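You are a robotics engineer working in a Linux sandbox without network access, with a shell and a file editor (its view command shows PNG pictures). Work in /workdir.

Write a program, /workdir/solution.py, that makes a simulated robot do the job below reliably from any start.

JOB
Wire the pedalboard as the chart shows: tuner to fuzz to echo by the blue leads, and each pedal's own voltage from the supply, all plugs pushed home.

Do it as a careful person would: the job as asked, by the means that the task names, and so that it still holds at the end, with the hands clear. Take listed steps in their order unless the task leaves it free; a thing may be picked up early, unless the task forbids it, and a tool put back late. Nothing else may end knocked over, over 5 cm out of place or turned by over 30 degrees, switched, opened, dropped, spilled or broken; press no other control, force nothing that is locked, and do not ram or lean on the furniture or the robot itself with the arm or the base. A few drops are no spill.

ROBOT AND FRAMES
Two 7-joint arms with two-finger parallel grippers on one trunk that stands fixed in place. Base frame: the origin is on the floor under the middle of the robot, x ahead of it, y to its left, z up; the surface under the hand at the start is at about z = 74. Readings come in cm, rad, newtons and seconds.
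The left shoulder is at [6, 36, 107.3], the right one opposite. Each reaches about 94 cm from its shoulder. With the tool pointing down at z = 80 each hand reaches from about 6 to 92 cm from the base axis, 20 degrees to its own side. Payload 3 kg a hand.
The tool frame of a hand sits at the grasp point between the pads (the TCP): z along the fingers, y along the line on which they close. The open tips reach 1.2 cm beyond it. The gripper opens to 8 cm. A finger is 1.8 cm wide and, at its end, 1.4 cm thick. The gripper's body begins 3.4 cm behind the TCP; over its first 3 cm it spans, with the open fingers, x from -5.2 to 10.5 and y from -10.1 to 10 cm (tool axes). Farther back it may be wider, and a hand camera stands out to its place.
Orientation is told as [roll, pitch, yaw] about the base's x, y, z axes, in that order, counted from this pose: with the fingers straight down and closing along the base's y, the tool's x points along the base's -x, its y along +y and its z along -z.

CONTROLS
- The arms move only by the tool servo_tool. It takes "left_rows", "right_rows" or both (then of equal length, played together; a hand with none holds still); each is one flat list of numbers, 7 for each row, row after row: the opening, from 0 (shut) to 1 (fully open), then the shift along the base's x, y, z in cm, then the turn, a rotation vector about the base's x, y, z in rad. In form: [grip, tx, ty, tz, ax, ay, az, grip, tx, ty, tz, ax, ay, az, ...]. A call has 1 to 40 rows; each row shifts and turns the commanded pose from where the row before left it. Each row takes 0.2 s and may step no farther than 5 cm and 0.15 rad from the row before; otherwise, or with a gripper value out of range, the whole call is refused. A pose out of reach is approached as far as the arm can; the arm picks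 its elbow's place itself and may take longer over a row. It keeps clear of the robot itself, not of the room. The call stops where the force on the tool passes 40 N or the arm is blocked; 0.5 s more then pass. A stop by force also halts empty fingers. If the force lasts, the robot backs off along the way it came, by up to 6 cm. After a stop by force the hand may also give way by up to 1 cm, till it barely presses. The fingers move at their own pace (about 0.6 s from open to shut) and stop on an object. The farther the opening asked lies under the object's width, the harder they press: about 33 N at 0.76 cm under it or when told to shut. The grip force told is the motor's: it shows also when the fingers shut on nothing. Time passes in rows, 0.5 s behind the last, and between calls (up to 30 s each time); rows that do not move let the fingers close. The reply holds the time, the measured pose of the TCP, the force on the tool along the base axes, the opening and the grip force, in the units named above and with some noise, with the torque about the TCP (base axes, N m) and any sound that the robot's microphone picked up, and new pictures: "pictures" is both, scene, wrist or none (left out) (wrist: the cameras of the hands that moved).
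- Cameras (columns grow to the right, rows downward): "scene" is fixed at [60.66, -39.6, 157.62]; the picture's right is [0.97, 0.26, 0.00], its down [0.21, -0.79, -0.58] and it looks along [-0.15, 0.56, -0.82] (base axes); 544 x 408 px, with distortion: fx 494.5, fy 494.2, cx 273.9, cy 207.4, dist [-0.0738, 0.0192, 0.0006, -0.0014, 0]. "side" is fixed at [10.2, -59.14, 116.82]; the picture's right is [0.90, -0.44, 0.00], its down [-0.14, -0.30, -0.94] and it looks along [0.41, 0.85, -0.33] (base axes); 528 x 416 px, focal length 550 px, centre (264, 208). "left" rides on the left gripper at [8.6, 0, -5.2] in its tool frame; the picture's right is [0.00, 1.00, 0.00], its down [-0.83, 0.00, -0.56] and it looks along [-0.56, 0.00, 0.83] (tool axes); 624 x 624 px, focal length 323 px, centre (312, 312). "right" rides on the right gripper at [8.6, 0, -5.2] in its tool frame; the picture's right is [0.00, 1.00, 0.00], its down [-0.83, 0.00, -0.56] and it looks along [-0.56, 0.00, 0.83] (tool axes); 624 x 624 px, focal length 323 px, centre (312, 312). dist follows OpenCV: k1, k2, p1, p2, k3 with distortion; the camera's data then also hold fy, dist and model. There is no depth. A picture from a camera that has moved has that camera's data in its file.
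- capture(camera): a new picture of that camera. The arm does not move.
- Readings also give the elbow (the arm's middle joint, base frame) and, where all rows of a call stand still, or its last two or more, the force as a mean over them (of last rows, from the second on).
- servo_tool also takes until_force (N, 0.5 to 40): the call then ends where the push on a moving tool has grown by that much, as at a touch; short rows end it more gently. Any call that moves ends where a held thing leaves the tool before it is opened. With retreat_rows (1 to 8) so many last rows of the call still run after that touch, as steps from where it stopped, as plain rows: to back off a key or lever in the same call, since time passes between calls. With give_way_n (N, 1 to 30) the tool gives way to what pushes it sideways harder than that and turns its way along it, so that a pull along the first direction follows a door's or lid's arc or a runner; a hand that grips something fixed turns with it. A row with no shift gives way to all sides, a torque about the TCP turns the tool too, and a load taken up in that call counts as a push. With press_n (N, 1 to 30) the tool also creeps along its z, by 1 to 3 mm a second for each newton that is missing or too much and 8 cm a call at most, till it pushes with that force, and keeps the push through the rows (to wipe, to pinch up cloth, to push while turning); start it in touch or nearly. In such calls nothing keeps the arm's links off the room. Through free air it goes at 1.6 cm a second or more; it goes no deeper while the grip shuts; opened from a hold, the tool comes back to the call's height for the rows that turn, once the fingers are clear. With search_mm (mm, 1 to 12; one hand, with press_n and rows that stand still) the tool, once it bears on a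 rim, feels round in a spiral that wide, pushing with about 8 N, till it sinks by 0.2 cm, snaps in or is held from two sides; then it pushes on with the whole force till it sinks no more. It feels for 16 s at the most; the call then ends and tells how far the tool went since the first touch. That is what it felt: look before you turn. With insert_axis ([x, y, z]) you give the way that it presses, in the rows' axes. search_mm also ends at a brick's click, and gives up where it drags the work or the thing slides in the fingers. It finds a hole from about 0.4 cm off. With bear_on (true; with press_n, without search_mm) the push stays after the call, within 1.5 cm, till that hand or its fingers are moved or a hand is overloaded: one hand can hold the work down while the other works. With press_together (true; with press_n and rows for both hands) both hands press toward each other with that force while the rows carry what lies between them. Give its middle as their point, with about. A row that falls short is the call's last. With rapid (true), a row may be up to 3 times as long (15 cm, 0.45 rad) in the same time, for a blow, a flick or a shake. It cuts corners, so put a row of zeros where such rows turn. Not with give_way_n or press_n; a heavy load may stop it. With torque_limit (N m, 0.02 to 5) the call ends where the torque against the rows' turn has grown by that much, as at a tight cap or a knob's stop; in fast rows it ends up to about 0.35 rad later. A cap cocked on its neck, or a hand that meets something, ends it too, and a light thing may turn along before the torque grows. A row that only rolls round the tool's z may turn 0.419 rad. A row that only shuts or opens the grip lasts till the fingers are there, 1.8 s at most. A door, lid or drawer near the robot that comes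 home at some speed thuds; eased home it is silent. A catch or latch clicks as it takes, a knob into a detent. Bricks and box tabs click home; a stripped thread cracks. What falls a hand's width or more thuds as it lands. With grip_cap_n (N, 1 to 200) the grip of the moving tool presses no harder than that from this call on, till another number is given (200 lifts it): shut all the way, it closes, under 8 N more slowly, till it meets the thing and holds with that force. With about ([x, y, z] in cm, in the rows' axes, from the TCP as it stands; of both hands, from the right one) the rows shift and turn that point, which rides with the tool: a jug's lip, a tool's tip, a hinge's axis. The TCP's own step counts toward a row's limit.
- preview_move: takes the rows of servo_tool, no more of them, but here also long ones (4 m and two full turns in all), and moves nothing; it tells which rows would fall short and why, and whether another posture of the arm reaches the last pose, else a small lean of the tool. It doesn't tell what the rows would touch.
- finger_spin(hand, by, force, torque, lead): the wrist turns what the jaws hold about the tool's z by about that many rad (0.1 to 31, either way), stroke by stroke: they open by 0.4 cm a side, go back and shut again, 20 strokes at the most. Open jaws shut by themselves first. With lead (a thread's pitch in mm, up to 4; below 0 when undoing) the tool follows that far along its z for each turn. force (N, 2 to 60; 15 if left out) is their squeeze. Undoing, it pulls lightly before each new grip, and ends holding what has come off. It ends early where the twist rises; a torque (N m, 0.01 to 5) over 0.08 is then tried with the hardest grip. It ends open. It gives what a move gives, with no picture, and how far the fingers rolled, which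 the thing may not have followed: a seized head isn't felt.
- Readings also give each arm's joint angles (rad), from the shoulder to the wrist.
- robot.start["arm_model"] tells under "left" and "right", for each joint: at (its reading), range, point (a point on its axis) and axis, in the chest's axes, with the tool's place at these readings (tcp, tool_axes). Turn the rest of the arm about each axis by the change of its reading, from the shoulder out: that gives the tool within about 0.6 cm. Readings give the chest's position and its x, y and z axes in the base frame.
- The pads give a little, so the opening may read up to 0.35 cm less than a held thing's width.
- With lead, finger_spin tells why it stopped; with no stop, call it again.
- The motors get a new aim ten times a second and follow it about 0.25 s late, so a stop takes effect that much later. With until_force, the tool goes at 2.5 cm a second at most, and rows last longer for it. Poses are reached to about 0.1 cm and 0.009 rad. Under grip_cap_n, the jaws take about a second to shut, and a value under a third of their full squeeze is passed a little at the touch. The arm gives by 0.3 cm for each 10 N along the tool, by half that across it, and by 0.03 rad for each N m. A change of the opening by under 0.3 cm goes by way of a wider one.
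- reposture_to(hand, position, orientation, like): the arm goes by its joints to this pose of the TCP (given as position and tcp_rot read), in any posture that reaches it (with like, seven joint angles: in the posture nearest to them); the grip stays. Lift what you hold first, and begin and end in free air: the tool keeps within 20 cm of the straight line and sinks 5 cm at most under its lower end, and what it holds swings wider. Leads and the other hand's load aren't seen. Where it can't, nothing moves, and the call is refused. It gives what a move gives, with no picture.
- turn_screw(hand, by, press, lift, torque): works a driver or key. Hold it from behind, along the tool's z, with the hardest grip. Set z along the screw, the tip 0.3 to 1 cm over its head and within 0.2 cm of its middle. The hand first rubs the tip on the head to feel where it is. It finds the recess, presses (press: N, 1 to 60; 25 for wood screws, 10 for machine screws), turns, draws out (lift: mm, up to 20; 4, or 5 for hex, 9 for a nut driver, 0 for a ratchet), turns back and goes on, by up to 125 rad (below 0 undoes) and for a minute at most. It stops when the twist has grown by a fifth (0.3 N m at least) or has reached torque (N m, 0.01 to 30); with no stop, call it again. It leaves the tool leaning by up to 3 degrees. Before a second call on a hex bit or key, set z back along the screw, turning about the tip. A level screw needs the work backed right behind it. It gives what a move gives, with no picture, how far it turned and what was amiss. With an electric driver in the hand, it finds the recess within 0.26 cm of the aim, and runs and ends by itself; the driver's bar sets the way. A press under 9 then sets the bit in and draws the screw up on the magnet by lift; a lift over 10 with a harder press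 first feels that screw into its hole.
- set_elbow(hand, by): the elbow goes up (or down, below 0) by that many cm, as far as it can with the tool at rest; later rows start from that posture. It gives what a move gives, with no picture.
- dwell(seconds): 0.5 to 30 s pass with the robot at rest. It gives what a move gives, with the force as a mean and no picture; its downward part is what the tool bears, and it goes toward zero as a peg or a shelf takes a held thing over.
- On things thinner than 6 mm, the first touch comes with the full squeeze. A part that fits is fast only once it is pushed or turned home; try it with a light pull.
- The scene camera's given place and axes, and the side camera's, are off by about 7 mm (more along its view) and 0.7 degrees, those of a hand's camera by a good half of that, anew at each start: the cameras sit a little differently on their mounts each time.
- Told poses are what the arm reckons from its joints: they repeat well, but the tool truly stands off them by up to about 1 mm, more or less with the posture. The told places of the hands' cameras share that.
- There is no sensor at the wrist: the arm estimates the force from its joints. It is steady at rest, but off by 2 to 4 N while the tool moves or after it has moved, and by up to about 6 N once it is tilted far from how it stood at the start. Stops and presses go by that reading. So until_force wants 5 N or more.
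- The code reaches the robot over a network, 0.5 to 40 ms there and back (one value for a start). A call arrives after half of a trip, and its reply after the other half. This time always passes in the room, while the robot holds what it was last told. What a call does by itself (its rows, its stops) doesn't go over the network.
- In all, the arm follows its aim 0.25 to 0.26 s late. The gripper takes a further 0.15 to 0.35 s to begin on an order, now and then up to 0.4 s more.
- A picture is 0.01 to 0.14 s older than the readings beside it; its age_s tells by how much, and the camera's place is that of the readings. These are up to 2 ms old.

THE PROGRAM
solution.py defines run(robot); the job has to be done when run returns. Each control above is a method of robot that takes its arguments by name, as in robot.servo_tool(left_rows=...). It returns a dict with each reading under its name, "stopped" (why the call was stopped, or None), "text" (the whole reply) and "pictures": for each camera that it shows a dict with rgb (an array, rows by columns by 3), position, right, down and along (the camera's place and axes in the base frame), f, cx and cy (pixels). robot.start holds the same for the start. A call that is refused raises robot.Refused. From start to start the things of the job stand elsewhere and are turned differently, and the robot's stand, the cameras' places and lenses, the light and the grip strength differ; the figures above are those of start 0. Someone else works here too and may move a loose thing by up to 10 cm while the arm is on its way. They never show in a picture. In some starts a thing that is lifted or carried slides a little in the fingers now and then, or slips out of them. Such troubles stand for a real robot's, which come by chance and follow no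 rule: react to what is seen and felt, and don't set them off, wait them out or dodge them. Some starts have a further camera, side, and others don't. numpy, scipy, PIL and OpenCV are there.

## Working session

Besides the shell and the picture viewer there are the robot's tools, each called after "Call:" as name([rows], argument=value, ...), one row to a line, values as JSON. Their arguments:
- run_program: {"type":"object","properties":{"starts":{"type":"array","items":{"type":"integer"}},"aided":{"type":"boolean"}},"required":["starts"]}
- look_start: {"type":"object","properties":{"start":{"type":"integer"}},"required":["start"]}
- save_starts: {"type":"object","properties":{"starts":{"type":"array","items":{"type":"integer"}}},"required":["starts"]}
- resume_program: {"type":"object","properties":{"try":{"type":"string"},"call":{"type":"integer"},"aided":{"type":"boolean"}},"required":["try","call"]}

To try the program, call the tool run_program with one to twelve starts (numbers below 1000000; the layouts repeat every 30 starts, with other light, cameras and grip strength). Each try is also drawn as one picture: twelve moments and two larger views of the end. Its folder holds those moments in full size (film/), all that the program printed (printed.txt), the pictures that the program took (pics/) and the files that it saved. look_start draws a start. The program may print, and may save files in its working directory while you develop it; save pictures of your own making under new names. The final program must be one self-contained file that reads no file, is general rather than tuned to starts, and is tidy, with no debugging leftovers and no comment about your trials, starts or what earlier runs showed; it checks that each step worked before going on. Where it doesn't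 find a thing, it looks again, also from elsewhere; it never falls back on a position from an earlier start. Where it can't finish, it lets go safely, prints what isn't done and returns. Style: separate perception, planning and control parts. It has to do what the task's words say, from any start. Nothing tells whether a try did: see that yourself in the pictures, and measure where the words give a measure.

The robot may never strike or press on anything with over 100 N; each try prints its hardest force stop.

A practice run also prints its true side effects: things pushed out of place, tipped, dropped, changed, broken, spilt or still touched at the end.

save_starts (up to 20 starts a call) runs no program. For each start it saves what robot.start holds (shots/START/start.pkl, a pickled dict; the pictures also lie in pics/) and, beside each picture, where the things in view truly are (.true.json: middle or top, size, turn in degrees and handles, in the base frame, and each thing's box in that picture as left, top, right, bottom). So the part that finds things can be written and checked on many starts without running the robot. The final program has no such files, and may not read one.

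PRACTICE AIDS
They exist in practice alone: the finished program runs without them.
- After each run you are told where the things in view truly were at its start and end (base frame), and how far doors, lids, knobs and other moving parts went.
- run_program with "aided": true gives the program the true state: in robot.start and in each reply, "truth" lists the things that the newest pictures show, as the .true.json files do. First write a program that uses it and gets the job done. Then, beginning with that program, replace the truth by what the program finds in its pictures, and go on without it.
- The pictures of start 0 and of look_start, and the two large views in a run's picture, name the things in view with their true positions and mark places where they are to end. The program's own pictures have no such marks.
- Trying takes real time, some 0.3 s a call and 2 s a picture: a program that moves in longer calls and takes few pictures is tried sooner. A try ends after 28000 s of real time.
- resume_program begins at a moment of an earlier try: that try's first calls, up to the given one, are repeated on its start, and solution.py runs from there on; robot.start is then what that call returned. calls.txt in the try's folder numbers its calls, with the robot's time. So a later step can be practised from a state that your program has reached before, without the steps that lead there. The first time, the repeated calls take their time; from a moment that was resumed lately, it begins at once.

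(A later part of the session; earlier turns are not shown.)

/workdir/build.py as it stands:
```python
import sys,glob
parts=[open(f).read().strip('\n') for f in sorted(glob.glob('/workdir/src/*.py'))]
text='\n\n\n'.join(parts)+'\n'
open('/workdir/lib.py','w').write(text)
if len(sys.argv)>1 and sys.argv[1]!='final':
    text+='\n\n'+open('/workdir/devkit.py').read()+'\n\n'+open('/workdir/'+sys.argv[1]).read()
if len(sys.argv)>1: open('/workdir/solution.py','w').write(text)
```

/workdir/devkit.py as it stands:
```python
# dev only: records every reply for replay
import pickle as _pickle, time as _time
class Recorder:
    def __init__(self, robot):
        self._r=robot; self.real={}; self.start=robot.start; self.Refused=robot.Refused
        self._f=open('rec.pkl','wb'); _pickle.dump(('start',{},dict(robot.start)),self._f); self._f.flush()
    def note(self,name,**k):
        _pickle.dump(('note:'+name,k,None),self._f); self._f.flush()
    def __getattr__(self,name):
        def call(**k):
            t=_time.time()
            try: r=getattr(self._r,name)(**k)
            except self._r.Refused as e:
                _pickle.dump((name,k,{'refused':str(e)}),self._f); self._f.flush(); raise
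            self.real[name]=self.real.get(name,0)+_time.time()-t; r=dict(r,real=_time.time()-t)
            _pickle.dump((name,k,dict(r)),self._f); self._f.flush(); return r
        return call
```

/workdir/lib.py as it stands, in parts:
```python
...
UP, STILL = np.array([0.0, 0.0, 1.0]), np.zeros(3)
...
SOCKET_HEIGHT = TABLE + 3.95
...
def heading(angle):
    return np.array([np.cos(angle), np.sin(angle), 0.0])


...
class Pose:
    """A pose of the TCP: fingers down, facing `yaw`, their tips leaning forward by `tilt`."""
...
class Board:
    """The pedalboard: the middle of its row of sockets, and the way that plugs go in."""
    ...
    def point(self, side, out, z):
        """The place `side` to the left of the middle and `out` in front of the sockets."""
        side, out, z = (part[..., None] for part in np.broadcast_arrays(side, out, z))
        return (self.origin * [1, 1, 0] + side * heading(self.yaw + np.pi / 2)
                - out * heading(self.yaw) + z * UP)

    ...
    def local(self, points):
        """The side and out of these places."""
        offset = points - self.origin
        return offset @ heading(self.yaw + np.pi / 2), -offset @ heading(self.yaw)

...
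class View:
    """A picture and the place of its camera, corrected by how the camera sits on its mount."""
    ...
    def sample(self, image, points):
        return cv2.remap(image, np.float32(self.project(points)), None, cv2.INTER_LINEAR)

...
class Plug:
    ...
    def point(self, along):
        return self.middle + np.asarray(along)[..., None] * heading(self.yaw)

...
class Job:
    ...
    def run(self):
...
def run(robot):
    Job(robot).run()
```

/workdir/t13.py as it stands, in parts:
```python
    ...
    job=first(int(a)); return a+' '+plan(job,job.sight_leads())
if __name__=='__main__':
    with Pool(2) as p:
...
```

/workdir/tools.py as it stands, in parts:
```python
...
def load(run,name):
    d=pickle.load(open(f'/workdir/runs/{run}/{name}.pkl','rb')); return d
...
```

Call:
run_program(starts=[210,211,212,213,214,215,216,217,218,219,220,221])

```text
start 210: the program ran to its end; ended at 418 s after 194 calls; force stops 0; side effects: none; picture: runs/039_start210/film.png
truly, at the start (base frame, cm): blue patch lead middle [43.2, 17.2, 74.3]; patch plug middle [39.0, 28.0, 74.7], turned 10.0 degrees; patch plug middle [43.2, 28.7, 74.7], turned 11.0 degrees; blue patch lead middle [48.1, 3.1, 74.4]; patch plug middle [50.8, -8.1, 74.7], turned -176.0 degrees; patch plug middle [46.7, -8.4, 74.7], turned -176.0 degrees; black power lead middle [51.3, 13.9, 74.3]; power plug middle [47.4, 23.6, 74.5], turned 10.0 degrees; power plug middle [51.6, 24.3, 74.5], turned 10.0 degrees; black power lead middle [37.8, 9.6, 74.3]; power plug middle [44.4, 1.5, 74.5], turned -152.0 degrees; power plug middle [40.7, -0.4, 74.5], turned -152.0 degrees; rectifier valve middle [59.2, -18.4, 79.4], turned -65.0 degrees; power valve middle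 [65.0, -18.4, 78.7], turned -50.0 degrees; door lever middle [23.9, 55.1, 102.1], turned to -0.0 degrees (shut 0.0, open 40.0); small valve middle [53.4, -18.4, 78.2], turned -30.0 degrees
truly, at the end (base frame, cm): blue patch lead middle [48.8, 28.3, 76.0]; patch plug middle [60.2, 29.3, 77.8], turned -99.0 degrees; patch plug middle [59.4, 24.2, 77.8], turned -99.0 degrees; blue patch lead middle [46.7, 11.0, 76.0]; patch plug middle [58.3, 17.0, 77.8], turned -98.0 degrees; patch plug middle [56.0, 2.1, 77.8], turned -99.0 degrees; black power lead middle [46.3, 6.9, 76.1]; power plug middle [56.9, 11.6, 77.8], turned -99.0 degrees; power plug middle [54.8, -1.4, 77.8], turned -100.0 degrees; black power lead middle [47.6, 15.5, 76.0]; power plug middle [58.2, 20.7, 77.8], turned -98.0 degrees; power plug middle [56.3, 7.7, 77.8], turned -99.0 degrees; amplifier chassis middle [57.0, -45.0, 79.9], turned -90.0 degrees; pilot bulb middle [47.5, -23.6, 76.5], turned -90.0 degrees; small valve middle [53.4, -23.6, 78.2], turned -70.0 degrees; fuse middle [47.5, -18.4, 76.0], turned -90.0 degrees
truly, parts that move: door lever turns from 0 (shut) to 40 (open) degrees: -0 at the start, -0 to -0 on the way, -0 at the end
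Taking a blue plug to a better place with the left hand.
Taking a blue plug to echo in with the left hand.
Taking a blue plug to fuzz out with the left hand.
Taking a black plug to supply 9 V with the left hand.
Taking a black plug to fuzz 9 V with the left hand.
Taking a black plug to supply 18 V with the left hand.
Taking a black plug to echo 18 V with the left hand.
Taking a blue plug to fuzz in with the left hand.
Taking a blue plug to tuner out with the left hand.
The pedalboard is wired.

start 211: the program ran to its end; ended at 558 s after 248 calls; force stops 0; side effects: none; picture: runs/039_start211/film.png
truly, at the start (base frame, cm): blue patch lead middle [49.8, 21.6, 74.3]; patch plug middle [48.3, 33.1, 74.7], turned -3.0 degrees; patch plug middle [52.5, 32.8, 74.7], turned -3.0 degrees; blue patch lead middle [66.4, 14.4, 74.4]; patch plug middle [66.4, 2.9, 74.7], turned 170.0 degrees; patch plug middle [62.3, 3.5, 74.7], turned 168.0 degrees; black power lead middle [64.3, 16.2, 74.4]; power plug middle [61.1, 26.3, 74.5], turned 6.0 degrees; power plug middle [65.8, 26.4, 74.6], turned 6.0 degrees; black power lead middle [57.0, 1.3, 74.3]; power plug middle [64.1, -6.4, 74.5], turned -148.0 degrees; power plug middle [60.6, -8.6, 74.5], turned -148.0 degrees; door lever middle [33.9, 55.1, 102.1], turned to -0.0 degrees (shut 0.0, open 40.0); fuse middle [57.5, -18.4, 76.0], turned -90.0 degrees; door middle [5.0, 55.1, 99.9], turned to 0.0 degrees (shut 0.0, open 100.0); small valve middle [63.4, -18.4, 78.2], turned -30.0 degrees
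truly, at the end (base frame, cm): blue patch lead middle [59.5, 12.6, 76.2]; patch plug middle [70.2, 20.0, 77.8], turned -90.0 degrees; patch plug middle [70.1, 4.8, 77.8], turned -91.0 degrees; blue patch lead middle [59.2, 29.6, 76.4]; patch plug middle [70.3, 27.2, 77.8], turned 90.0 degrees; patch plug middle [70.3, 32.4, 77.8], turned 89.0 degrees; black power lead middle [59.9, 17.2, 75.8]; power plug middle [69.5, 10.4, 77.8], turned -91.0 degrees; black power lead middle [59.8, 8.2, 76.2]; power plug middle [69.6, 14.4, 77.8], turned -90.0 degrees; power plug middle [69.4, 1.2, 77.8], turned -90.0 degrees; door lever middle [33.9, 55.1, 102.1], turned to -0.0 degrees (shut 0.0, open 40.0); door middle [5.0, 55.1, 99.9], turned to -0.0 degrees (shut 0.0, open 100.0)
truly, parts that move: door lever turns from 0 (shut) to 40 (open) degrees: -0 at the start, -0 to -0 on the way, -0 at the end; door turns from 0 (shut) to 100 (open) degrees: 0 at the start, 0 to 0 on the way, -0 at the end
Taking a black cord to a better place with the left hand.
Taking a blue cord to a better place with the left hand.
Trouble: the left hand did not get there: stopped in row 16 (left hand): the arm was blocked (forearm on something outside); the commanded pose is now the measured one
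Dragging a black lead into the open with the left hand.
Trouble: the fingers shut to 0.00 cm, not to 0.38 cm
Dragging a black lead into the open with the left hand.
Trouble: the fingers shut to 0.00 cm, not to 0.38 cm
Taking a blue plug to a better place with the left hand.
Taking a black plug to fuzz 9 V with the left hand.
Taking a black plug to supply 9 V with the left hand.
Taking a blue plug to fuzz in with the left hand.
Taking a blue plug to tuner out with the left hand.
Taking a blue plug to fuzz out with the left hand.
Taking a blue plug to echo in with the left hand.
Taking a black plug to supply 18 V with the left hand.
Taking a black plug to echo 18 V with the left hand.
The pedalboard is wired.

start 212: the program ran to its end; ended at 378 s after 177 calls; force stops 0; side effects: none; picture: runs/039_start212/film.png
truly, at the start (base frame, cm): blue patch lead middle [38.5, 25.1, 74.3]; patch plug middle [39.0, 36.6, 74.7], turned -13.0 degrees; patch plug middle [43.1, 35.7, 74.7], turned -13.0 degrees; blue patch lead middle [43.5, 5.1, 74.7]; patch plug middle [52.0, -2.6, 74.7], turned -141.0 degrees; patch plug middle [48.7, -5.3, 74.7], turned -141.0 degrees; black power lead middle [50.1, 26.6, 74.3]; power plug middle [48.8, 37.0, 74.5], turned -4.0 degrees; power plug middle [53.0, 36.7, 74.5], turned -4.0 degrees; black power lead middle [43.6, 10.2, 74.3]; power plug middle [41.8, -0.1, 74.5], turned 158.0 degrees; power plug middle [37.9, 1.5, 74.5], turned 158.0 degrees; small valve middle [53.4, -18.4, 78.2], turned -30.0 degrees; fuse middle [47.5, -18.4, 76.0], turned -90.0 degrees; door lever middle [23.9, 55.1, 102.1], turned to -0.0 degrees (shut 0.0, open 40.0); rectifier valve middle [59.2, -18.4, 79.4], turned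 -65.0 degrees
truly, at the end (base frame, cm): blue patch lead middle [48.5, 24.8, 76.0]; blue patch lead middle [47.3, 7.7, 76.1]; patch plug middle [58.6, 14.2, 77.8], turned -95.0 degrees; patch plug middle [57.1, -0.9, 77.8], turned -96.0 degrees; black power lead middle [48.0, 11.9, 76.1]; power plug middle [57.0, 4.7, 77.8], turned -96.0 degrees; black power lead middle [47.1, 3.0, 76.1]; power plug middle [57.4, 8.7, 77.8], turned -95.0 degrees; power plug middle [56.1, -4.5, 77.8], turned -96.0 degrees; amplifier chassis middle [57.0, -45.0, 79.9], turned -90.0 degrees; pilot bulb middle [47.5, -23.6, 76.5], turned -90.0 degrees; small valve middle [53.4, -23.6, 78.2], turned -70.0 degrees; fuse middle [47.5, -18.4, 76.0], turned -90.0 degrees; small valve middle [53.4, -18.4, 78.2], turned -30.0 degrees
truly, parts that move: door lever turns from 0 (shut) to 40 (open) degrees: -0 at the start, -0 to -0 on the way, -0 at the end
Taking a blue plug to echo in with the left hand.
Taking a blue plug to fuzz out with the left hand.
Taking a black plug to supply 18 V with the left hand.
Taking a black plug to echo 18 V with the left hand.
Taking a black plug to supply 9 V with the left hand.
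Taking a black plug to fuzz 9 V with the left hand.
Taking a blue plug to fuzz in with the left hand.
Taking a blue plug to tuner out with the left hand.
The pedalboard is wired.

start 213: the program ran to its end; ended at 570 s after 257 calls; force stops 0; side effects: none; picture: runs/039_start213/film.png
truly, at the start (base frame, cm): blue patch lead middle [49.5, 21.2, 74.3]; patch plug middle [48.7, 32.8, 74.7], turned -7.0 degrees; patch plug middle [52.9, 32.3, 74.7], turned -7.0 degrees; blue patch lead middle [56.0, 6.8, 74.8]; patch plug middle [62.7, -2.7, 74.7], turned 42.0 degrees; patch plug middle [59.8, -2.8, 74.8], turned 11.0 degrees; black power lead middle [61.1, 16.2, 74.4]; power plug middle [57.5, 25.5, 74.6], turned 8.0 degrees; power plug middle [61.3, 27.0, 74.5], turned 8.0 degrees; black power lead middle [57.1, 8.0, 74.4]; power plug middle [54.6, -2.0, 74.5], turned 158.0 degrees; power plug middle [50.9, -0.6, 74.5], turned 156.0 degrees; door lever middle [33.9, 60.1, 102.1], turned to -0.0 degrees (shut 0.0, open 40.0); rectifier valve middle [69.2, -13.4, 79.4], turned -65.0 degrees; small valve middle [63.4, -13.4, 78.2], turned -30.0 degrees; power valve middle [75.0, -13.4, 78.7], turned -50.0 degrees
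truly, at the end (base frame, cm): blue patch lead middle [59.0, 15.6, 76.0]; patch plug middle [69.2, 23.9, 77.8], turned -87.0 degrees; patch plug middle [70.0, 8.8, 77.8], turned -87.0 degrees; blue patch lead middle [57.5, 33.0, 76.6]; patch plug middle [68.8, 31.1, 77.8], turned 93.0 degrees; patch plug middle [68.5, 36.3, 77.8], turned 93.0 degrees; black power lead middle [59.1, 20.2, 76.3]; power plug middle [69.1, 14.3, 77.8], turned 93.0 degrees; power plug middle [68.4, 27.5, 77.8], turned 93.0 degrees; black power lead middle [59.5, 11.6, 76.3]; power plug middle [68.9, 18.3, 77.9], turned -87.0 degrees; power plug middle [69.6, 5.1, 77.8], turned -87.0 degrees; door lever middle [33.9, 60.1, 102.1], turned to -0.0 degrees (shut 0.0, open 40.0); door middle [5.0, 60.1, 99.9], turned to 0.0 degrees (shut 0.0, open 100.0)
truly, parts that move: door lever turns from 0 (shut) to 40 (open) degrees: -0 at the start, -0 to -0 on the way, -0 at the end; door turns from 0 (shut) to 100 (open) degrees: 0 at the start, 0 to 0 on the way, 0 at the end
Taking a blue plug to echo in with the left hand.
Taking a blue plug to fuzz out with the left hand.
Taking a blue cord to a better place with the left hand.
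Taking a black cord to a better place with the left hand.
Trouble: something is in the way of the fingers
Dragging a black lead into the open with the left hand.
Taking a blue plug to fuzz in with the left hand.
Taking a blue plug to tuner out with the left hand.
Taking a black cord to a better place with the right hand.
Taking a black plug to fuzz 9 V with the left hand.
Taking a black plug to supply 9 V with the left hand.
Taking a black plug to supply 18 V with the left hand.
Taking a black plug to echo 18 V with the left hand.
The pedalboard is wired.

start 214: the program ran to its end; ended at 1443 s after 673 calls; force stops 0; side effects: pb power2 a on the floor; pb power2 b on the floor; picture: runs/039_start214/film.png
truly, at the start (base frame, cm): blue patch lead middle [49.2, 25.1, 74.3]; patch plug middle [50.0, 36.6, 74.7], turned -15.0 degrees; patch plug middle [54.1, 35.5, 74.7], turned -15.0 degrees; blue patch lead middle [65.1, 1.0, 74.3]; patch plug middle [64.5, -10.6, 74.7], turned 166.0 degrees; patch plug middle [60.4, -9.6, 74.7], turned 166.0 degrees; black power lead middle [56.7, 15.9, 74.3]; power plug middle [58.4, 26.5, 74.5], turned -21.0 degrees; power plug middle [62.9, 24.2, 74.5], turned -26.0 degrees; black power lead middle [53.8, 8.9, 74.4]; power plug middle [54.3, -1.9, 74.5], turned 171.0 degrees; power plug middle [49.1, -0.2, 74.5], turned 169.0 degrees; door lever middle [33.9, 55.1, 102.1], turned to -0.0 degrees (shut 0.0, open 40.0); small valve middle [63.4, -18.4, 78.2], turned -30.0 degrees; rectifier valve middle [69.2, -18.4, 79.4], turned -65.0 degrees; fuse middle [57.5, -18.4, 76.0], turned -90.0 degrees
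truly, at the end (base frame, cm): blue patch lead middle [55.7, 12.4, 76.0]; patch plug middle [65.9, 20.3, 77.8], turned -87.0 degrees; patch plug middle [66.7, 5.1, 77.8], turned -86.0 degrees; blue patch lead middle [54.1, 29.9, 76.0]; patch plug middle [65.1, 32.7, 77.8], turned -87.0 degrees; patch plug middle [65.4, 27.5, 77.8], turned -87.0 degrees; black power lead middle [40.2, 19.4, 0.6]; power plug middle [42.1, 12.0, 0.6], turned 50.0 degrees; power plug middle [45.0, 8.7, 0.6], turned 13.0 degrees; black power lead middle [55.7, 17.0, 75.8]; power plug middle [65.0, 23.8, 77.8], turned -86.0 degrees; power plug middle [65.8, 10.7, 77.8], turned -87.0 degrees; small valve middle [63.4, -18.4, 78.2], turned -30.0 degrees; fuse middle [57.5, -18.4, 76.0], turned -90.0 degrees; rectifier valve middle [69.2, -18.4, 79.4], turned -65.0 degrees; pedalboard middle [72.7, 17.5, 77.9], turned -87.0 degrees
truly, parts that move: door lever turns from 0 (shut) to 40 (open) degrees: -0 at the start, -0 to -0 on the way, -0 at the end; door turns from 0 (shut) to 100 (open) degrees: 0 at the start, 0 to 0 on the way, 0 at the end
 hand.
Taking a black cord to a better place with the left hand.
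Trouble: the lead is caught or has slipped out
Taking a blue plug to tuner out with the left hand.
Taking a blue plug to fuzz in with the left hand.
Taking a blue plug to fuzz out with the left hand.
Taking a blue plug to echo in with the left hand.
Taking a black plug to echo 18 V with the left hand.
Trouble: the plug is not where it was seen
Taking a black plug to echo 18 V with the left hand.
Trouble: the fingers shut to 0.35 cm, not to 1.05 cm
Taking a black plug to echo 18 V with the left hand.
Trouble: the fingers shut to 0.32 cm, not to 1.05 cm
Unplugging echo in to make way for another lead.
Laying the lead in fuzz out again with the left hand.
Taking a blue plug to a better place with the left hand.
Taking a blue plug to fuzz out with the left hand.
Taking a blue plug to echo in with the left hand.
Taking a black plug to echo 18 V with the left hand.
Trouble: the plug is not where it was seen
Unplugging echo in to make way for another lead.
Laying the lead in fuzz out again with the left hand.
Taking a blue plug to a better place with the left hand.
Taking a blue plug to fuzz out with the left hand.
Taking a blue plug to echo in with the left hand.
Unplugging echo in to make way for another lead.
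Laying the lead in fuzz out again with the left hand.
Taking a black plug to echo 18 V with the left hand.
Trouble: the fingers shut to 0.32 cm, not to 1.05 cm
Taking a blue plug to a better place with the left hand.
Taking a blue plug to a better place with the left hand.
Taking a blue plug to a better place with the left hand.
Taking a black plug to echo 18 V with the left hand.
Trouble: there is no room for the fingers
Dragging a black lead into the open with the left hand.
Taking a blue plug to fuzz out with the left hand.
Taking a blue plug to echo in with the left hand.
Trouble: no loose lead is to be seen
Trouble: no loose lead is to be seen
Trouble: no loose lead is to be seen
Trouble: no loose lead is to be seen
Trouble: no loose lead is to be seen
Trouble: no loose lead is to be seen
Trouble: no loose lead is to be seen
Trouble: no loose lead is to be seen
Trouble: no loose lead is to be seen
Trouble: no loose lead is to be seen
Trouble: no loose lead is to be seen
Trouble: no loose lead is to be seen
Trouble: no loose lead is to be seen
Trouble: no loose lead is to be seen
Trouble: no loose lead is to be seen
Trouble: no loose lead is to be seen
Not done: supply 18 V to echo 18 V

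start 215: the program ran to its end; ended at 468 s after 218 calls; force stops 0; side effects: none; picture: runs/039_start215/film.png
truly, at the start (base frame, cm): blue patch lead middle [55.4, 23.1, 74.6]; patch plug middle [54.5, 34.5, 74.7], turned -5.0 degrees; patch plug middle [57.4, 34.3, 74.7], turned -2.0 degrees; blue patch lead middle [65.2, 15.4, 74.3]; patch plug middle [66.6, 4.0, 74.7], turned 176.0 degrees; patch plug middle [62.4, 4.2, 74.7], turned 176.0 degrees; black power lead middle [65.2, 30.1, 74.3]; power plug middle [62.4, 40.2, 74.5], turned 4.0 degrees; power plug middle [66.6, 40.5, 74.5], turned 4.0 degrees; black power lead middle [57.5, 19.3, 74.3]; power plug middle [58.8, 8.9, 74.5], turned 173.0 degrees; power plug middle [53.1, 9.5, 74.5], turned 170.0 degrees; door lever middle [38.9, 60.1, 102.1], turned to -0.0 degrees (shut 0.0, open 40.0); rectifier valve middle [74.2, -13.4, 79.4], turned -65.0 degrees; small valve middle [68.4, -13.4, 78.2], turned -30.0 degrees; small valve middle [68.4, -18.6, 78.2], turned -70.0 degrees
truly, at the end (base frame, cm): blue patch lead middle [59.8, 13.3, 76.0]; patch plug middle [70.9, 20.0, 77.8], turned -93.0 degrees; patch plug middle [69.9, 4.8, 77.8], turned -94.0 degrees; blue patch lead middle [60.4, 30.3, 76.0]; patch plug middle [71.7, 32.4, 77.8], turned -94.0 degrees; patch plug middle [71.3, 27.2, 77.8], turned -94.0 degrees; black power lead middle [59.8, 8.7, 76.1]; power plug middle [69.9, 14.4, 77.8], turned -94.0 degrees; power plug middle [69.0, 1.3, 77.8], turned -95.0 degrees; black power lead middle [60.3, 17.4, 76.4]; power plug middle [70.5, 23.6, 77.9], turned -93.0 degrees; power plug middle [69.6, 10.5, 77.9], turned -94.0 degrees; door lever middle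 [38.9, 60.1, 102.1], turned to -0.0 degrees (shut 0.0, open 40.0); door middle [10.0, 60.1, 99.9], turned to 0.0 degrees (shut 0.0, open 100.0)
truly, parts that move: door lever turns from 0 (shut) to 40 (open) degrees: -0 at the start, -0 to -0 on the way, -0 at the end; door turns from 0 (shut) to 100 (open) degrees: 0 at the start, 0 to 0 on the way, 0 at the end
Taking a blue plug to fuzz in with the left hand.
Taking a blue plug to tuner out with the left hand.
Taking a blue cord to a better place with the left hand.
Taking a blue plug to fuzz out with the left hand.
Taking a blue plug to echo in with the left hand.
Dragging a black lead into the open with the left hand.
Taking a black plug to supply 18 V with the left hand.
Taking a black plug to echo 18 V with the left hand.
Taking a black plug to supply 9 V with the left hand.
Taking a black plug to fuzz 9 V with the left hand.
The pedalboard is wired.

start 216: the program ran to its end; ended at 415 s after 195 calls; force stops 0; side effects: none; picture: runs/039_start216/film.png
truly, at the start (base frame, cm): blue patch lead middle [39.4, 25.6, 74.5]; patch plug middle [39.6, 37.2, 74.7], turned -11.0 degrees; patch plug middle [43.8, 36.2, 74.7], turned -11.0 degrees; blue patch lead middle [49.4, 12.3, 74.3]; patch plug middle [51.4, 1.0, 74.7], turned 180.0 degrees; patch plug middle [47.2, 1.0, 74.7], turned 180.0 degrees; black power lead middle [59.3, 32.8, 74.3]; power plug middle [54.5, 41.9, 74.5], turned 19.0 degrees; power plug middle [58.5, 43.3, 74.5], turned 19.0 degrees; black power lead middle [38.4, 16.0, 74.3]; power plug middle [43.6, 6.9, 74.5], turned -162.0 degrees; power plug middle [39.6, 5.6, 74.5], turned -161.0 degrees; rectifier valve middle [59.2, -13.4, 79.4],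 turned -65.0 degrees; small valve middle [53.4, -13.4, 78.2], turned -30.0 degrees; fuse middle [47.5, -13.4, 76.0], turned -90.0 degrees; small valve middle [53.4, -18.6, 78.2], turned -70.0 degrees
truly, at the end (base frame, cm): blue patch lead middle [48.1, 28.8, 76.0]; patch plug middle [59.3, 31.3, 77.8], turned -91.0 degrees; patch plug middle [59.2, 26.1, 77.8], turned -91.0 degrees; blue patch lead middle [48.2, 11.4, 76.0]; patch plug middle [59.0, 18.9, 77.8], turned -91.0 degrees; patch plug middle [58.7, 3.7, 77.8], turned -92.0 degrees; black power lead middle [49.2, 6.5, 76.8]; power plug middle [57.9, 0.1, 77.8], turned 83.0 degrees; power plug middle [58.2, 13.3, 77.9], turned -92.0 degrees; black power lead middle [48.6, 16.0, 76.0]; power plug middle [58.5, 22.5, 77.8], turned -91.0 degrees; power plug middle [58.2, 9.3, 77.8], turned -92.0 degrees; door lever middle [23.9, 60.1, 102.1], turned to -0.0 degrees (shut 0.0, open 40.0); amplifier chassis middle [57.0, -40.0, 79.9], turned -90.0 degrees; pilot bulb middle [47.5, -18.6, 76.5], turned -90.0 degrees; small valve middle [53.4, -18.6, 78.2], turned -70.0 degrees
truly, parts that move: door lever turns from 0 (shut) to 40 (open) degrees: -0 at the start, -0 to -0 on the way, -0 at the end
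Taking a blue plug to echo in with the left hand.
Taking a blue plug to fuzz out with the left hand.
Taking a blue plug to fuzz in with the left hand.
Taking a blue plug to tuner out with the left hand.
Taking a black plug to supply 9 V with the left hand.
Taking a black plug to fuzz 9 V with the left hand.
Dragging a black lead into the open with the left hand.
Taking a black plug to supply 18 V with the left hand.
Taking a black plug to echo 18 V with the left hand.
The pedalboard is wired.

start 217: the program ran to its end; ended at 394 s after 183 calls; force stops 0; side effects: none; picture: runs/039_start217/film.png
truly, at the start (base frame, cm): blue patch lead middle [56.7, 15.6, 74.3]; patch plug middle [49.7, 24.8, 74.7], turned 27.0 degrees; patch plug middle [53.4, 26.7, 74.7], turned 27.0 degrees; blue patch lead middle [57.7, 0.9, 74.3]; patch plug middle [63.8, -8.8, 74.7], turned -158.0 degrees; patch plug middle [59.9, -10.4, 74.7], turned -158.0 degrees; black power lead middle [62.9, 20.7, 74.3]; power plug middle [59.6, 30.6, 74.5], turned 7.0 degrees; power plug middle [63.7, 31.1, 74.5], turned 7.0 degrees; black power lead middle [48.5, 0.3, 74.3]; power plug middle [52.3, -9.4, 74.5], turned -170.0 degrees; power plug middle [48.2, -10.1, 74.5], turned -170.0 degrees; door lever middle [33.9, 55.1, 102.1], turned to -0.0 degrees (shut 0.0, open 40.0); small valve middle [63.4, -18.4, 78.2], turned -30.0 degrees; fuse middle [57.5, -18.4, 76.0], turned -90.0 degrees; rectifier valve middle [69.2, -18.4, 79.4], turned -65.0 degrees
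truly, at the end (base frame, cm): blue patch lead middle [60.0, 9.2, 76.0]; patch plug middle [70.6, 16.9, 77.8], turned -89.0 degrees; patch plug middle [70.7, 1.7, 77.8], turned -90.0 degrees; blue patch lead middle [59.4, 26.5, 76.0]; patch plug middle [70.5, 29.3, 77.8], turned -90.0 degrees; patch plug middle [70.6, 24.1, 77.8], turned -89.0 degrees; black power lead middle [60.4, 4.9, 75.9]; power plug middle [70.0, 11.3, 77.8], turned -89.0 degrees; power plug middle [70.1, -1.9, 77.8], turned -90.0 degrees; black power lead middle [60.3, 13.8, 76.0]; power plug middle [70.0, 20.5, 77.8], turned -89.0 degrees; power plug middle [70.1, 7.3, 77.8], turned -90.0 degrees; door lever middle [33.9, 55.1, 102.1], turned to -0.0 degrees (shut 0.0, open 40.0); door middle [5.0, 55.1, 99.9], turned to 0.0 degrees (shut 0.0, open 100.0)
truly, parts that move: door lever turns from 0 (shut) to 40 (open) degrees: -0 at the start, -0 to -0 on the way, -0 at the end; door turns from 0 (shut) to 100 (open) degrees: 0 at the start, 0 to 0 on the way, 0 at the end
Taking a blue plug to echo in with the left hand.
Taking a blue plug to fuzz out with the left hand.
Taking a black plug to supply 18 V with the left hand.
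Taking a black plug to echo 18 V with the left hand.
Taking a black plug to supply 9 V with the left hand.
Taking a black plug to fuzz 9 V with the left hand.
Taking a blue plug to fuzz in with the left hand.
Taking a blue plug to tuner out with the left hand.
The pedalboard is wired.

start 218: the program ran to its end; ended at 443 s after 213 calls; force stops 0; side effects: none; picture: runs/039_start218/film.png
truly, at the start (base frame, cm): blue patch lead middle [40.6, 29.8, 74.3]; patch plug middle [43.9, 40.9, 74.7], turned -28.0 degrees; patch plug middle [47.7, 38.9, 74.7], turned -28.0 degrees; blue patch lead middle [55.2, 18.4, 74.5]; patch plug middle [56.3, 6.9, 74.7], turned 178.0 degrees; patch plug middle [52.1, 7.4, 74.7], turned 175.0 degrees; black power lead middle [56.3, 20.5, 74.4]; power plug middle [49.0, 28.8, 74.6], turned 33.0 degrees; power plug middle [56.2, 31.2, 74.5], turned 14.0 degrees; black power lead middle [44.5, 15.4, 74.3]; power plug middle [46.2, 5.1, 74.5], turned 178.0 degrees; power plug middle [42.0, 5.2, 74.5], turned 178.0 degrees; door lever middle [28.9, 60.1, 102.1], turned to -0.0 degrees (shut 0.0, open 40.0); fuse middle [52.5, -13.4, 76.0], turned -90.0 degrees; small valve middle [58.4, -13.4, 78.2], turned -30.0 degrees; pilot bulb middle [52.5, -18.6, 76.5], turned -90.0 degrees
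truly, at the end (base frame, cm): blue patch lead middle [52.4, 37.3, 76.0]; patch plug middle [63.8, 38.8, 77.8], turned -97.0 degrees; patch plug middle [63.1, 33.6, 77.8], turned -97.0 degrees; blue patch lead middle [50.9, 20.4, 76.0]; patch plug middle [62.3, 26.5, 77.8], turned -96.0 degrees; patch plug middle [60.5, 11.4, 77.8], turned -97.0 degrees; black power lead middle [51.7, 25.0, 75.9]; power plug middle [62.1, 30.1, 77.8], turned -96.0 degrees; power plug middle [60.5, 17.0, 77.8], turned -97.0 degrees; black power lead middle [50.6, 15.8, 76.2]; power plug middle [61.0, 21.0, 77.8], turned -97.0 degrees; power plug middle [59.4, 7.9, 77.9], turned -98.0 degrees; door lever middle [28.9, 60.1, 102.1], turned to -0.0 degrees (shut 0.0, open 40.0); amplifier chassis middle [62.0, -40.0, 79.9], turned -90.0 degrees
truly, parts that move: door lever turns from 0 (shut) to 40 (open) degrees: -0 at the start, -0 to -0 on the way, -0 at the end
Taking a blue cord to a better place with the left hand.
Taking a black plug to fuzz 9 V with the left hand.
Taking a black plug to supply 9 V with the left hand.
Taking a blue plug to fuzz out with the left hand.
Taking a blue plug to echo in with the left hand.
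Taking a blue plug to fuzz in with the left hand.
Taking a blue plug to tuner out with the left hand.
Taking a black plug to supply 18 V with the left hand.
Taking a black plug to echo 18 V with the left hand.
The pedalboard is wired.

start 219: the program ran to its end; ended at 730 s after 321 calls; force stops 0; side effects: none; picture: runs/039_start219/film.png
truly, at the start (base frame, cm): blue patch lead middle [36.4, 18.7, 74.3]; patch plug middle [39.0, 30.1, 74.7], turned -21.0 degrees; patch plug middle [42.5, 28.4, 74.7], turned -22.0 degrees; blue patch lead middle [51.0, 8.9, 74.5]; patch plug middle [52.7, -2.6, 74.7], turned 178.0 degrees; patch plug middle [48.6, -2.4, 74.7], turned 177.0 degrees; black power lead middle [47.3, 12.0, 74.3]; power plug middle [47.7, 22.1, 74.5], turned -13.0 degrees; power plug middle [51.4, 21.9, 74.5], turned -16.0 degrees; black power lead middle [41.8, 6.5, 74.4]; power plug middle [44.8, -3.2, 74.5], turned -173.0 degrees; power plug middle [41.1, -4.1, 74.5], turned -175.0 degrees; door lever middle [23.9, 55.1, 102.1], turned to -0.0 degrees (shut 0.0, open 40.0); small valve middle [53.4, -18.4, 78.2], turned -30.0 degrees; fuse middle [47.5, -18.4, 76.0], turned -90.0 degrees; rectifier valve middle [59.2, -18.4, 79.4], turned -65.0 degrees
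truly, at the end (base frame, cm): blue patch lead middle [45.0, 19.2, 76.0]; patch plug middle [55.5, 23.8, 77.8], turned -80.0 degrees; patch plug middle [56.4, 18.7, 77.8], turned -80.0 degrees; blue patch lead middle [48.6, 2.0, 76.0]; patch plug middle [57.7, 11.6, 77.8], turned -80.0 degrees; patch plug middle [60.3, -3.4, 77.8], turned -80.0 degrees; black power lead middle [49.6, -2.0, 76.0]; power plug middle [58.1, 5.9, 77.8], turned -80.0 degrees; power plug middle [60.4, -7.0, 77.8], turned -80.0 degrees; black power lead middle [51.2, 7.6, 79.1]; power plug middle [56.4, 15.0, 77.9], turned -78.0 degrees; power plug middle [58.7, 2.0, 77.9], turned -85.0 degrees; door lever middle [23.9, 55.1, 102.1], turned to -0.0 degrees (shut 0.0, open 40.0); amplifier chassis middle [57.0, -45.0, 79.9], turned -90.0 degrees; pilot bulb middle [47.5, -23.6, 76.5], turned -90.0 degrees; small valve middle [53.4, -23.6, 78.2], turned -70.0 degrees
truly, parts that move: door lever turns from 0 (shut) to 40 (open) degrees: -0 at the start, -0 to -0 on the way, -0 at the end
Taking a blue plug to echo in with the left hand.
Taking a blue plug to fuzz out with the left hand.
Taking a black plug to supply 18 V with the left hand.
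Taking a black plug to echo 18 V with the left hand.
Taking a blue plug to fuzz in with the left hand.
Taking a blue plug to tuner out with the left hand.
Taking a black cord to a better place with the left hand.
Trouble: the left hand did not get there: out of reach
Taking a black plug to fuzz 9 V with the left hand.
Laying the lead in fuzz 9 V again with the left hand.
Taking a black plug to supply 9 V with the left hand.
Pushing the plug in supply 9 V home.
Laying the lead in supply 9 V again with the left hand.
Laying the lead in supply 9 V again with the left hand.
Taking a black plug to supply 9 V with the left hand.
Taking a black plug to fuzz 9 V with the left hand.
The pedalboard is wired.

start 220: the program ran to its end; ended at 486 s after 229 calls; force stops 0; side effects: none; picture: runs/039_start220/film.png
truly, at the start (base frame, cm): blue patch lead middle [42.7, 28.6, 74.5]; patch plug middle [43.6, 40.2, 74.7], turned -14.0 degrees; patch plug middle [47.5, 39.0, 74.7], turned -16.0 degrees; blue patch lead middle [55.6, 11.7, 74.5]; patch plug middle [56.5, 0.2, 74.7], turned 175.0 degrees; patch plug middle [52.4, 0.7, 74.7], turned 174.0 degrees; black power lead middle [57.0, 22.8, 74.3]; power plug middle [51.4, 31.7, 74.5], turned 21.0 degrees; power plug middle [55.4, 33.1, 74.5], turned 21.0 degrees; black power lead middle [43.7, 17.0, 74.3]; power plug middle [48.2, 7.7, 74.5], turned -166.0 degrees; power plug middle [44.1, 6.5, 74.5], turned -166.0 degrees; small valve middle [58.4, -13.4, 78.2], turned -30.0 degrees; fuse middle [52.5, -13.4, 76.0], turned -90.0 degrees; rectifier valve middle [64.2, -13.4, 79.4], turned -65.0 degrees; pilot bulb middle [52.5, -18.6, 76.5], turned -90.0 degrees
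truly, at the end (base frame, cm): blue patch lead middle [54.4, 32.4, 76.0]; patch plug middle [65.9, 33.4, 77.8], turned -99.0 degrees; patch plug middle [65.0, 28.3, 77.8], turned -99.0 degrees; blue patch lead middle [52.2, 15.2, 76.0]; patch plug middle [63.9, 21.2, 77.8], turned -99.0 degrees; patch plug middle [61.4, 6.2, 77.8], turned -100.0 degrees; black power lead middle [51.8, 11.1, 76.0]; power plug middle [62.4, 15.8, 77.8], turned -99.0 degrees; power plug middle [60.2, 2.8, 77.8], turned -100.0 degrees; black power lead middle [53.2, 19.6, 76.1]; power plug middle [63.8, 24.8, 77.8], turned -99.0 degrees; power plug middle [61.7, 11.8, 77.9], turned -99.0 degrees; door lever middle [28.9, 60.1, 102.1], turned to -0.0 degrees (shut 0.0, open 40.0); amplifier chassis middle [62.0, -40.0, 79.9], turned -90.0 degrees
truly, parts that move: door lever turns from 0 (shut) to 40 (open) degrees: -0 at the start, -0 to -0 on the way, -0 at the end
Taking a blue plug to echo in with the left hand.
Taking a blue plug to fuzz out with the left hand.
Taking a black plug to supply 9 V with the left hand.
Trouble: there is no room for the fingers
Taking a black plug to supply 18 V with the left hand.
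Taking a black plug to echo 18 V with the left hand.
Taking a blue plug to fuzz in with the left hand.
Taking a blue plug to tuner out with the left hand.
Taking a black plug to supply 9 V with the left hand.
Trouble: the fingers shut to 2.01 cm, not to 1.05 cm
Taking a black cord to a better place with the left hand.
Taking a black plug to supply 9 V with the left hand.
Taking a black plug to fuzz 9 V with the left hand.
The pedalboard is wired.

start 221: the program ran to its end; ended at 612 s after 268 calls; force stops 0; side effects: none; picture: runs/039_start221/film.png
truly, at the start (base frame, cm): blue patch lead middle [51.4, 22.2, 74.6]; patch plug middle [47.7, 33.1, 74.7], turned 9.0 degrees; patch plug middle [51.8, 33.8, 74.7], turned 8.0 degrees; blue patch lead middle [61.2, 4.5, 74.3]; patch plug middle [62.5, -7.0, 74.7], turned 176.0 degrees; patch plug middle [58.3, -6.7, 74.7], turned 176.0 degrees; black power lead middle [55.3, 14.8, 74.3]; power plug middle [58.5, 24.3, 74.6], turned -33.0 degrees; power plug middle [60.9, 23.7, 74.5], turned -22.0 degrees; black power lead middle [47.9, -0.4, 74.3]; power plug middle [51.7, -10.2, 74.5], turned -170.0 degrees; power plug middle [47.6, -10.9, 74.5], turned -170.0 degrees; rectifier valve middle [69.2, -18.4, 79.4], turned -65.0 degrees; small valve middle [63.4, -18.4, 78.2], turned -30.0 degrees; small valve middle [63.4, -23.6, 78.2], turned -70.0 degrees; power valve middle [75.0, -18.4, 78.7], turned -50.0 degrees
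truly, at the end (base frame, cm): blue patch lead middle [55.1, 26.7, 76.0]; patch plug middle [66.4, 29.0, 77.8], turned -93.0 degrees; patch plug middle [66.1, 23.8, 77.8], turned -93.0 degrees; blue patch lead middle [54.8, 9.9, 76.0]; patch plug middle [65.8, 16.6, 77.8], turned -92.0 degrees; patch plug middle [65.0, 1.5, 77.8], turned -93.0 degrees; black power lead middle [54.9, 5.2, 76.0]; power plug middle [64.8, 11.1, 77.8], turned -92.0 degrees; power plug middle [64.2, -2.1, 77.8], turned -93.0 degrees; black power lead middle [55.3, 13.9, 76.0]; power plug middle [65.3, 20.3, 77.8], turned -93.0 degrees; power plug middle [64.7, 7.1, 77.8], turned -93.0 degrees; door lever middle [33.9, 55.1, 102.1], turned to -0.0 degrees (shut 0.0, open 40.0); door middle [5.0, 55.1, 99.9], turned to 0.0 degrees (shut 0.0, open 100.0)
truly, parts that move: door lever turns from 0 (shut) to 40 (open) degrees: -0 at the start, -0 to -0 on the way, -0 at the end; door turns from 0 (shut) to 100 (open) degrees: 0 at the start, 0 to 0 on the way, 0 at the end
Taking a blue cord to a better place with the left hand.
Taking a blue plug to a better place with the left hand.
Taking a blue plug to fuzz out with the left hand.
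Taking a blue plug to echo in with the left hand.
Dragging a black lead into the open with the left hand.
Taking a black plug to supply 9 V with the left hand.
Taking a black plug to fuzz 9 V with the left hand.
Taking a black cord to a better place with the left hand.
Taking a blue plug to fuzz in with the left hand.
Taking a blue plug to tuner out with the left hand.
Taking a black plug to a better place with the left hand.
Taking a black plug to supply 18 V with the left hand.
Taking a black plug to echo 18 V with the left hand.
The pedalboard is wired.
```

```bash
cd /workdir && md5sum solution.py && head -12 runs/039_start214/printed.txt && ls runs/039_start214 && ls runs/039_start214/pics | head -20 && ls runs/039_start214/pics | wc -l && head -c 3000 runs/039_start214/calls.txt && cat runs/039_start214/pics/$(ls runs/039_start214/pics | grep json | sed -n 6p)
```

```text
347b1714f5213cdabc37613b3d8c460d  solution.py
Taking a black cord to a better place with the left hand.
Taking a black plug to fuzz 9 V with the left hand.
Taking a black plug to supply 9 V with the left hand.
Taking a blue plug to a better place with the left hand.
Taking a black cord to a better place with the left hand.
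Trouble: the lead is caught or has slipped out
Taking a blue plug to tuner out with the left hand.
Taking a blue plug to fuzz in with the left hand.
Taking a blue plug to fuzz out with the left hand.
Taking a blue plug to echo in with the left hand.
Taking a black plug to echo 18 V with the left hand.
Trouble: the plug is not where it was seen
calls.txt
film
film.png
pics
printed.txt
solution.py
000_left.json
000_left.png
000_right.json
000_right.png
000_scene.json
000_scene.png
000_side.json
000_side.png
003_left.json
003_left.png
006_left.json
006_left.png
008_left.json
008_left.png
010_left.json
010_left.png
013_left.json
013_left.png
015_left.json
015_left.png
334
1 3.1 s servo_tool
2 4.6 s servo_tool
3 4.6 s capture
4 6.5 s servo_tool
5 6.5 s capture
6 7.8 s servo_tool
7 7.8 s capture
8 9.7 s servo_tool
9 9.7 s capture
10 12.4 s servo_tool
11 12.4 s capture
12 13.9 s servo_tool
13 13.9 s capture
14 15.2 s servo_tool
15 15.2 s capture
16 17.3 s servo_tool
17 17.3 s capture
18 19.8 s servo_tool
19 19.8 s capture
20 30.2 s reposture_to
21 31.8 s servo_tool
22 32.9 s servo_tool
23 36.4 s servo_tool
24 37.5 s servo_tool
25 41.0 s servo_tool
26 46.4 s servo_tool
27 50.9 s dwell
28 54.8 s servo_tool
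29 55.8 s servo_tool
30 58.4 s servo_tool
31 59.5 s servo_tool
32 61.2 s servo_tool
33 63.6 s servo_tool
34 63.6 s capture
35 73.0 s servo_tool
36 73.0 s capture
37 74.7 s servo_tool
38 78.0 s servo_tool
39 79.1 s servo_tool
40 83.4 s servo_tool
41 85.6 s servo_tool
42 90.1 s dwell
43 94.6 s servo_tool
44 96.6 s servo_tool
45 96.6 s capture
46 99.1 s servo_tool
47 101.6 s servo_tool
48 103.5 s servo_tool
49 104.6 s servo_tool
50 106.1 s servo_tool
51 110.2 s servo_tool
52 111.4 s servo_tool
53 111.4 s capture
54 115.1 s servo_tool
55 115.1 s capture
56 116.6 s servo_tool
57 119.9 s servo_tool
58 121.2 s servo_tool
59 122.7 s servo_tool
60 125.2 s servo_tool
61 126.5 s servo_tool
62 126.5 s capture
63 129.1 s servo_tool
64 131.7 s servo_tool
65 132.8 s servo_tool
66 134.3 s servo_tool
67 138.6 s servo_tool
68 139.9 s servo_tool
69 140.0 s capture
70 147.3 s servo_tool
71 147.3 s capture
72 148.7 s servo_tool
73 152.0 s servo_tool
74 153.2 s servo_tool
75 161.7 s servo_tool
76 170.2 s servo_tool
77 171.7 s servo_tool
78 176.8 s servo_tool
79 181.3 s dwell
80 185.2 s servo_tool
81 186.3 s servo_tool
82 188.8 s servo_tool
83 189.9 s servo_tool
84 191.6 s servo_tool
85 195.9 s servo_tool
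86 197.3 s servo_tool
87 197.3 s capture
88 203.9 s reposture_to
89 207.7 s servo_tool
90 208.8 s servo_tool
91 212.3 s servo_tool
92 213.4 s servo_tool
93 221.9 s servo_tool
94 223.4 s servo_tool
95 224.5 s servo_tool
96 227.6 s servo_tool
97 227.6 s capture
98 233.1 s reposture_to
99 234.7 s servo_tool
100 234.7 s capture
101 236.2 s servo_tool
102 239.5 s servo_tool
103 240.8 s servo_tool
104 249.4 s servo_tool
105 257.5 s servo_tool
106 260.4 s servo_tool
107 264.9 s dwell
108 269.0 s servo_tool
109 269.9 s servo_tool
110 269.9 s capture
111 272.3 s servo_tool
112 276.1 s servo_tool
113 277.6 s servo_tool
114 279.2 s servo_tool
115 283.3 s servo_tool
116 285.4 s servo_tool
117 285.4 s capture
118 288.5 s servo_tool
119 288.5 s capture
120 290.8 s servo_tool
121 294.2 s servo_tool
122 294.9 s servo_tool
123 296.0 s servo_tool
124 297.1 s servo_tool
125 302.2 s servo_tool
126 304.4 s servo_tool
127 305.7 s servo_tool
128 305.7 s capture
129 308.1 s servo_tool
130 311.9 s servo_tool
131 313.1 s servo_tool
132 314.6 s servo_tool
133 318.9 s servo_tool
134 320.2 s servo_tool
135 320.2 s capture
136 322.1 s servo_tool
137 322.1 s capture
138 325.4 s servo_tool
139 325.4 s capture
140 331.3 s servo_tool
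141 331.3 s capture
142 332.8 s servo_{"position": [46.6, 15.85, 107.41], "right": [-0.0586, 0.9983, 0.0005], "down": [0.9003, 0.0527, 0.4322], "along": [0.4314, 0.0258, -0.9018], "f": 322.8, "cx": 312.0, "cy": 312.0, "age_s": 0.02}
```

View /workdir/runs/039_start214/film.png

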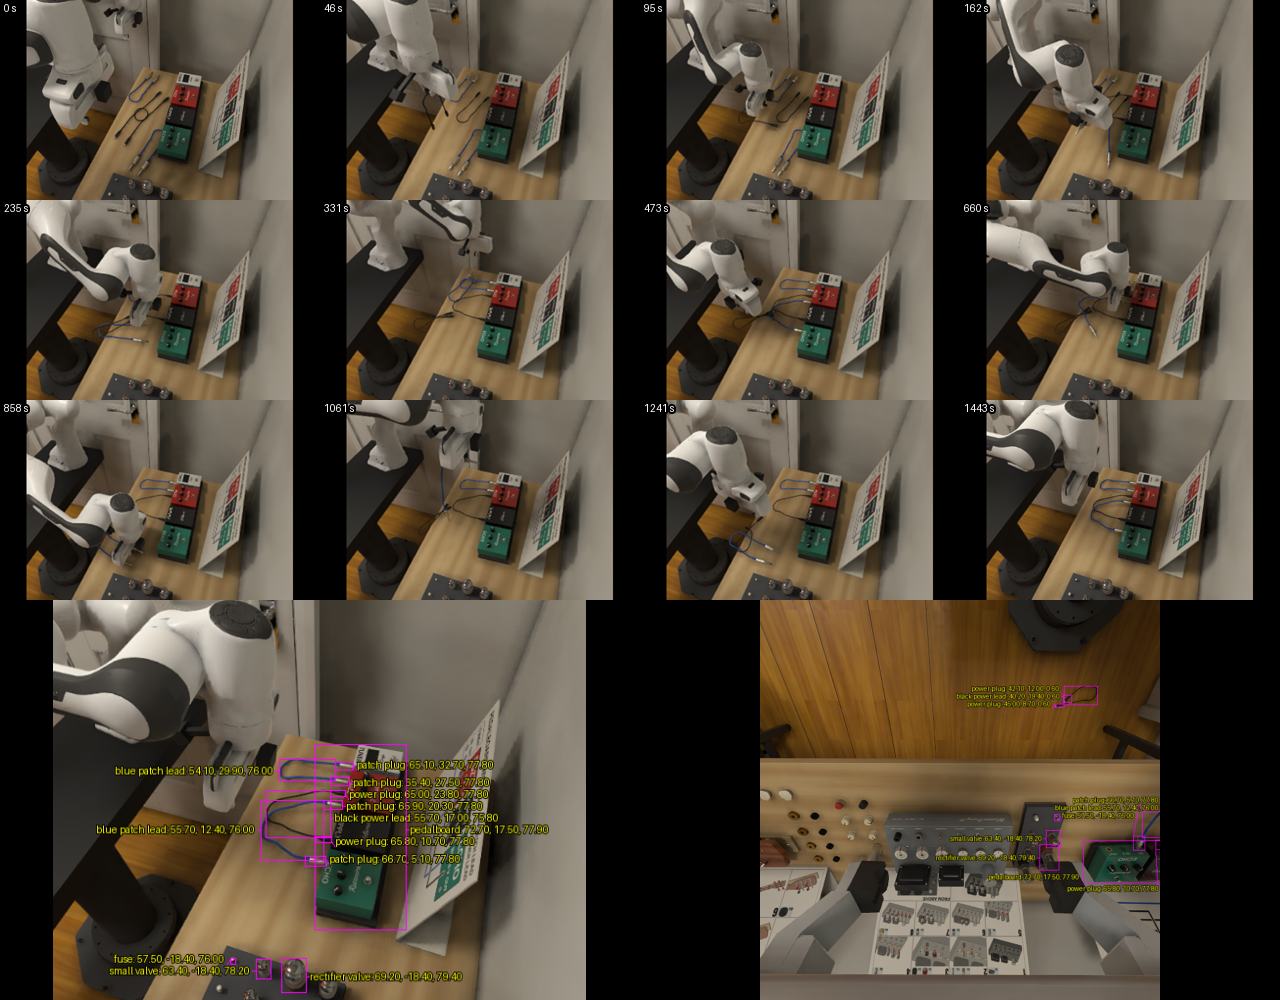

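```bash
cd /workdir && cat > fin.py <<'EOF'
import json,glob,os,sys
from lib import *
from PIL import Image
def pics(run):
    T={int(l.split()[0]):float(l.split()[1]) for l in open('/workdir/runs/%s/calls.txt'%run)}
    out=[]
    for f in sorted(glob.glob('/workdir/runs/%s/pics/*_left.json'%run))+sorted(glob.glob('/workdir/runs/%s/pics/*_right.json'%run)):
        n=int(os.path.basename(f).split('_')[0]); d=json.load(open(f))
        if n: out.append((n,T[n],d,f[:-4]+'png'))
    return sorted(out,key=lambda x:x[0])
def view(p,opening=8.0,mount=(0,)*6): return View(dict(p[2],rgb=np.array(Image.open(p[3]).convert('RGB'))),np.array(mount,float),opening)
def tcp(d):
    r,dn,al=(np.array(d[k]) for k in ('right','down','along'))
    x=-0.83*dn-0.56*al; z=-0.56*dn+0.83*al
    return Pose(np.array(d['position'])-8.6*x+5.2*z,np.arctan2(-r[0],r[1]),np.arcsin(z@heading(np.arctan2(-r[0],r[1]))))
def board(P):
    k=[i for i,p in enumerate(P) if i>5 and tcp(p[2]).position[2]>100][0]; t=tcp(P[k][2])
    return Board((t.position+12*heading(t.yaw))*[1,1,0]+SOCKET_HEIGHT*UP,t.yaw)
def sheet(ims,cols,path,scale=1.0):
    ims=[cv2.resize(i,None,fx=scale,fy=scale,interpolation=cv2.INTER_AREA) for i in ims]
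    ims+=[ims[0]*0]*(-len(ims)%cols)
    Image.fromarray(np.vstack([np.hstack(ims[i:i+cols]) for i in range(0,len(ims),cols)])).save(path)
if __name__=='__main__':
    ims=[]
    for a in sys.argv[1:]:
        run,*lim=a.split(':'); lo,hi=map(float,lim) if lim else (0,1e9)
        P=pics(run); b=board(P); last=-9
        for p in P:
            t=tcp(p[2])
            if t.position[2]>100 and abs(b.local(t.position)[0])<4 and p[1]-last>9 and max(lo,12)<p[1]<hi:
                last=p[1]; v=view(p)
                S,O=np.meshgrid(np.arange(36,-38,-0.125),np.arange(-4,32,0.125))
                im=np.uint8(255*(v.sample(v.rgb,b.point(S,O,74.6))/255)**0.8)
                for s in range(-30,31,10):
                    for d in (0,10,20): cv2.circle(im,(int((36-s)*8),int((d+4)*8)),2,(255,255,255),-1)
                cv2.putText(im,run[9:]+' t%.0f #%d'%(p[1],p[0]),(5,20),0,0.7,(255,255,0),2); ims.append(im)
    sheet(ims,5,'/workdir/tmp/a.png',0.66)
EOF
python build.py && python fin.py 039_start214:0:1300 && cat -n runs/039_start214/printed.txt | head -42
```

```text
Traceback (most recent call last):
  File "/workdir/fin.py", line 27, in <module>
    P=pics(run); b=board(P); last=-9
  File "/workdir/fin.py", line 9, in pics
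    if n: out.append((n,T[n],d,f[:-4]+'png'))
                        ~^^^
KeyError: 674
```

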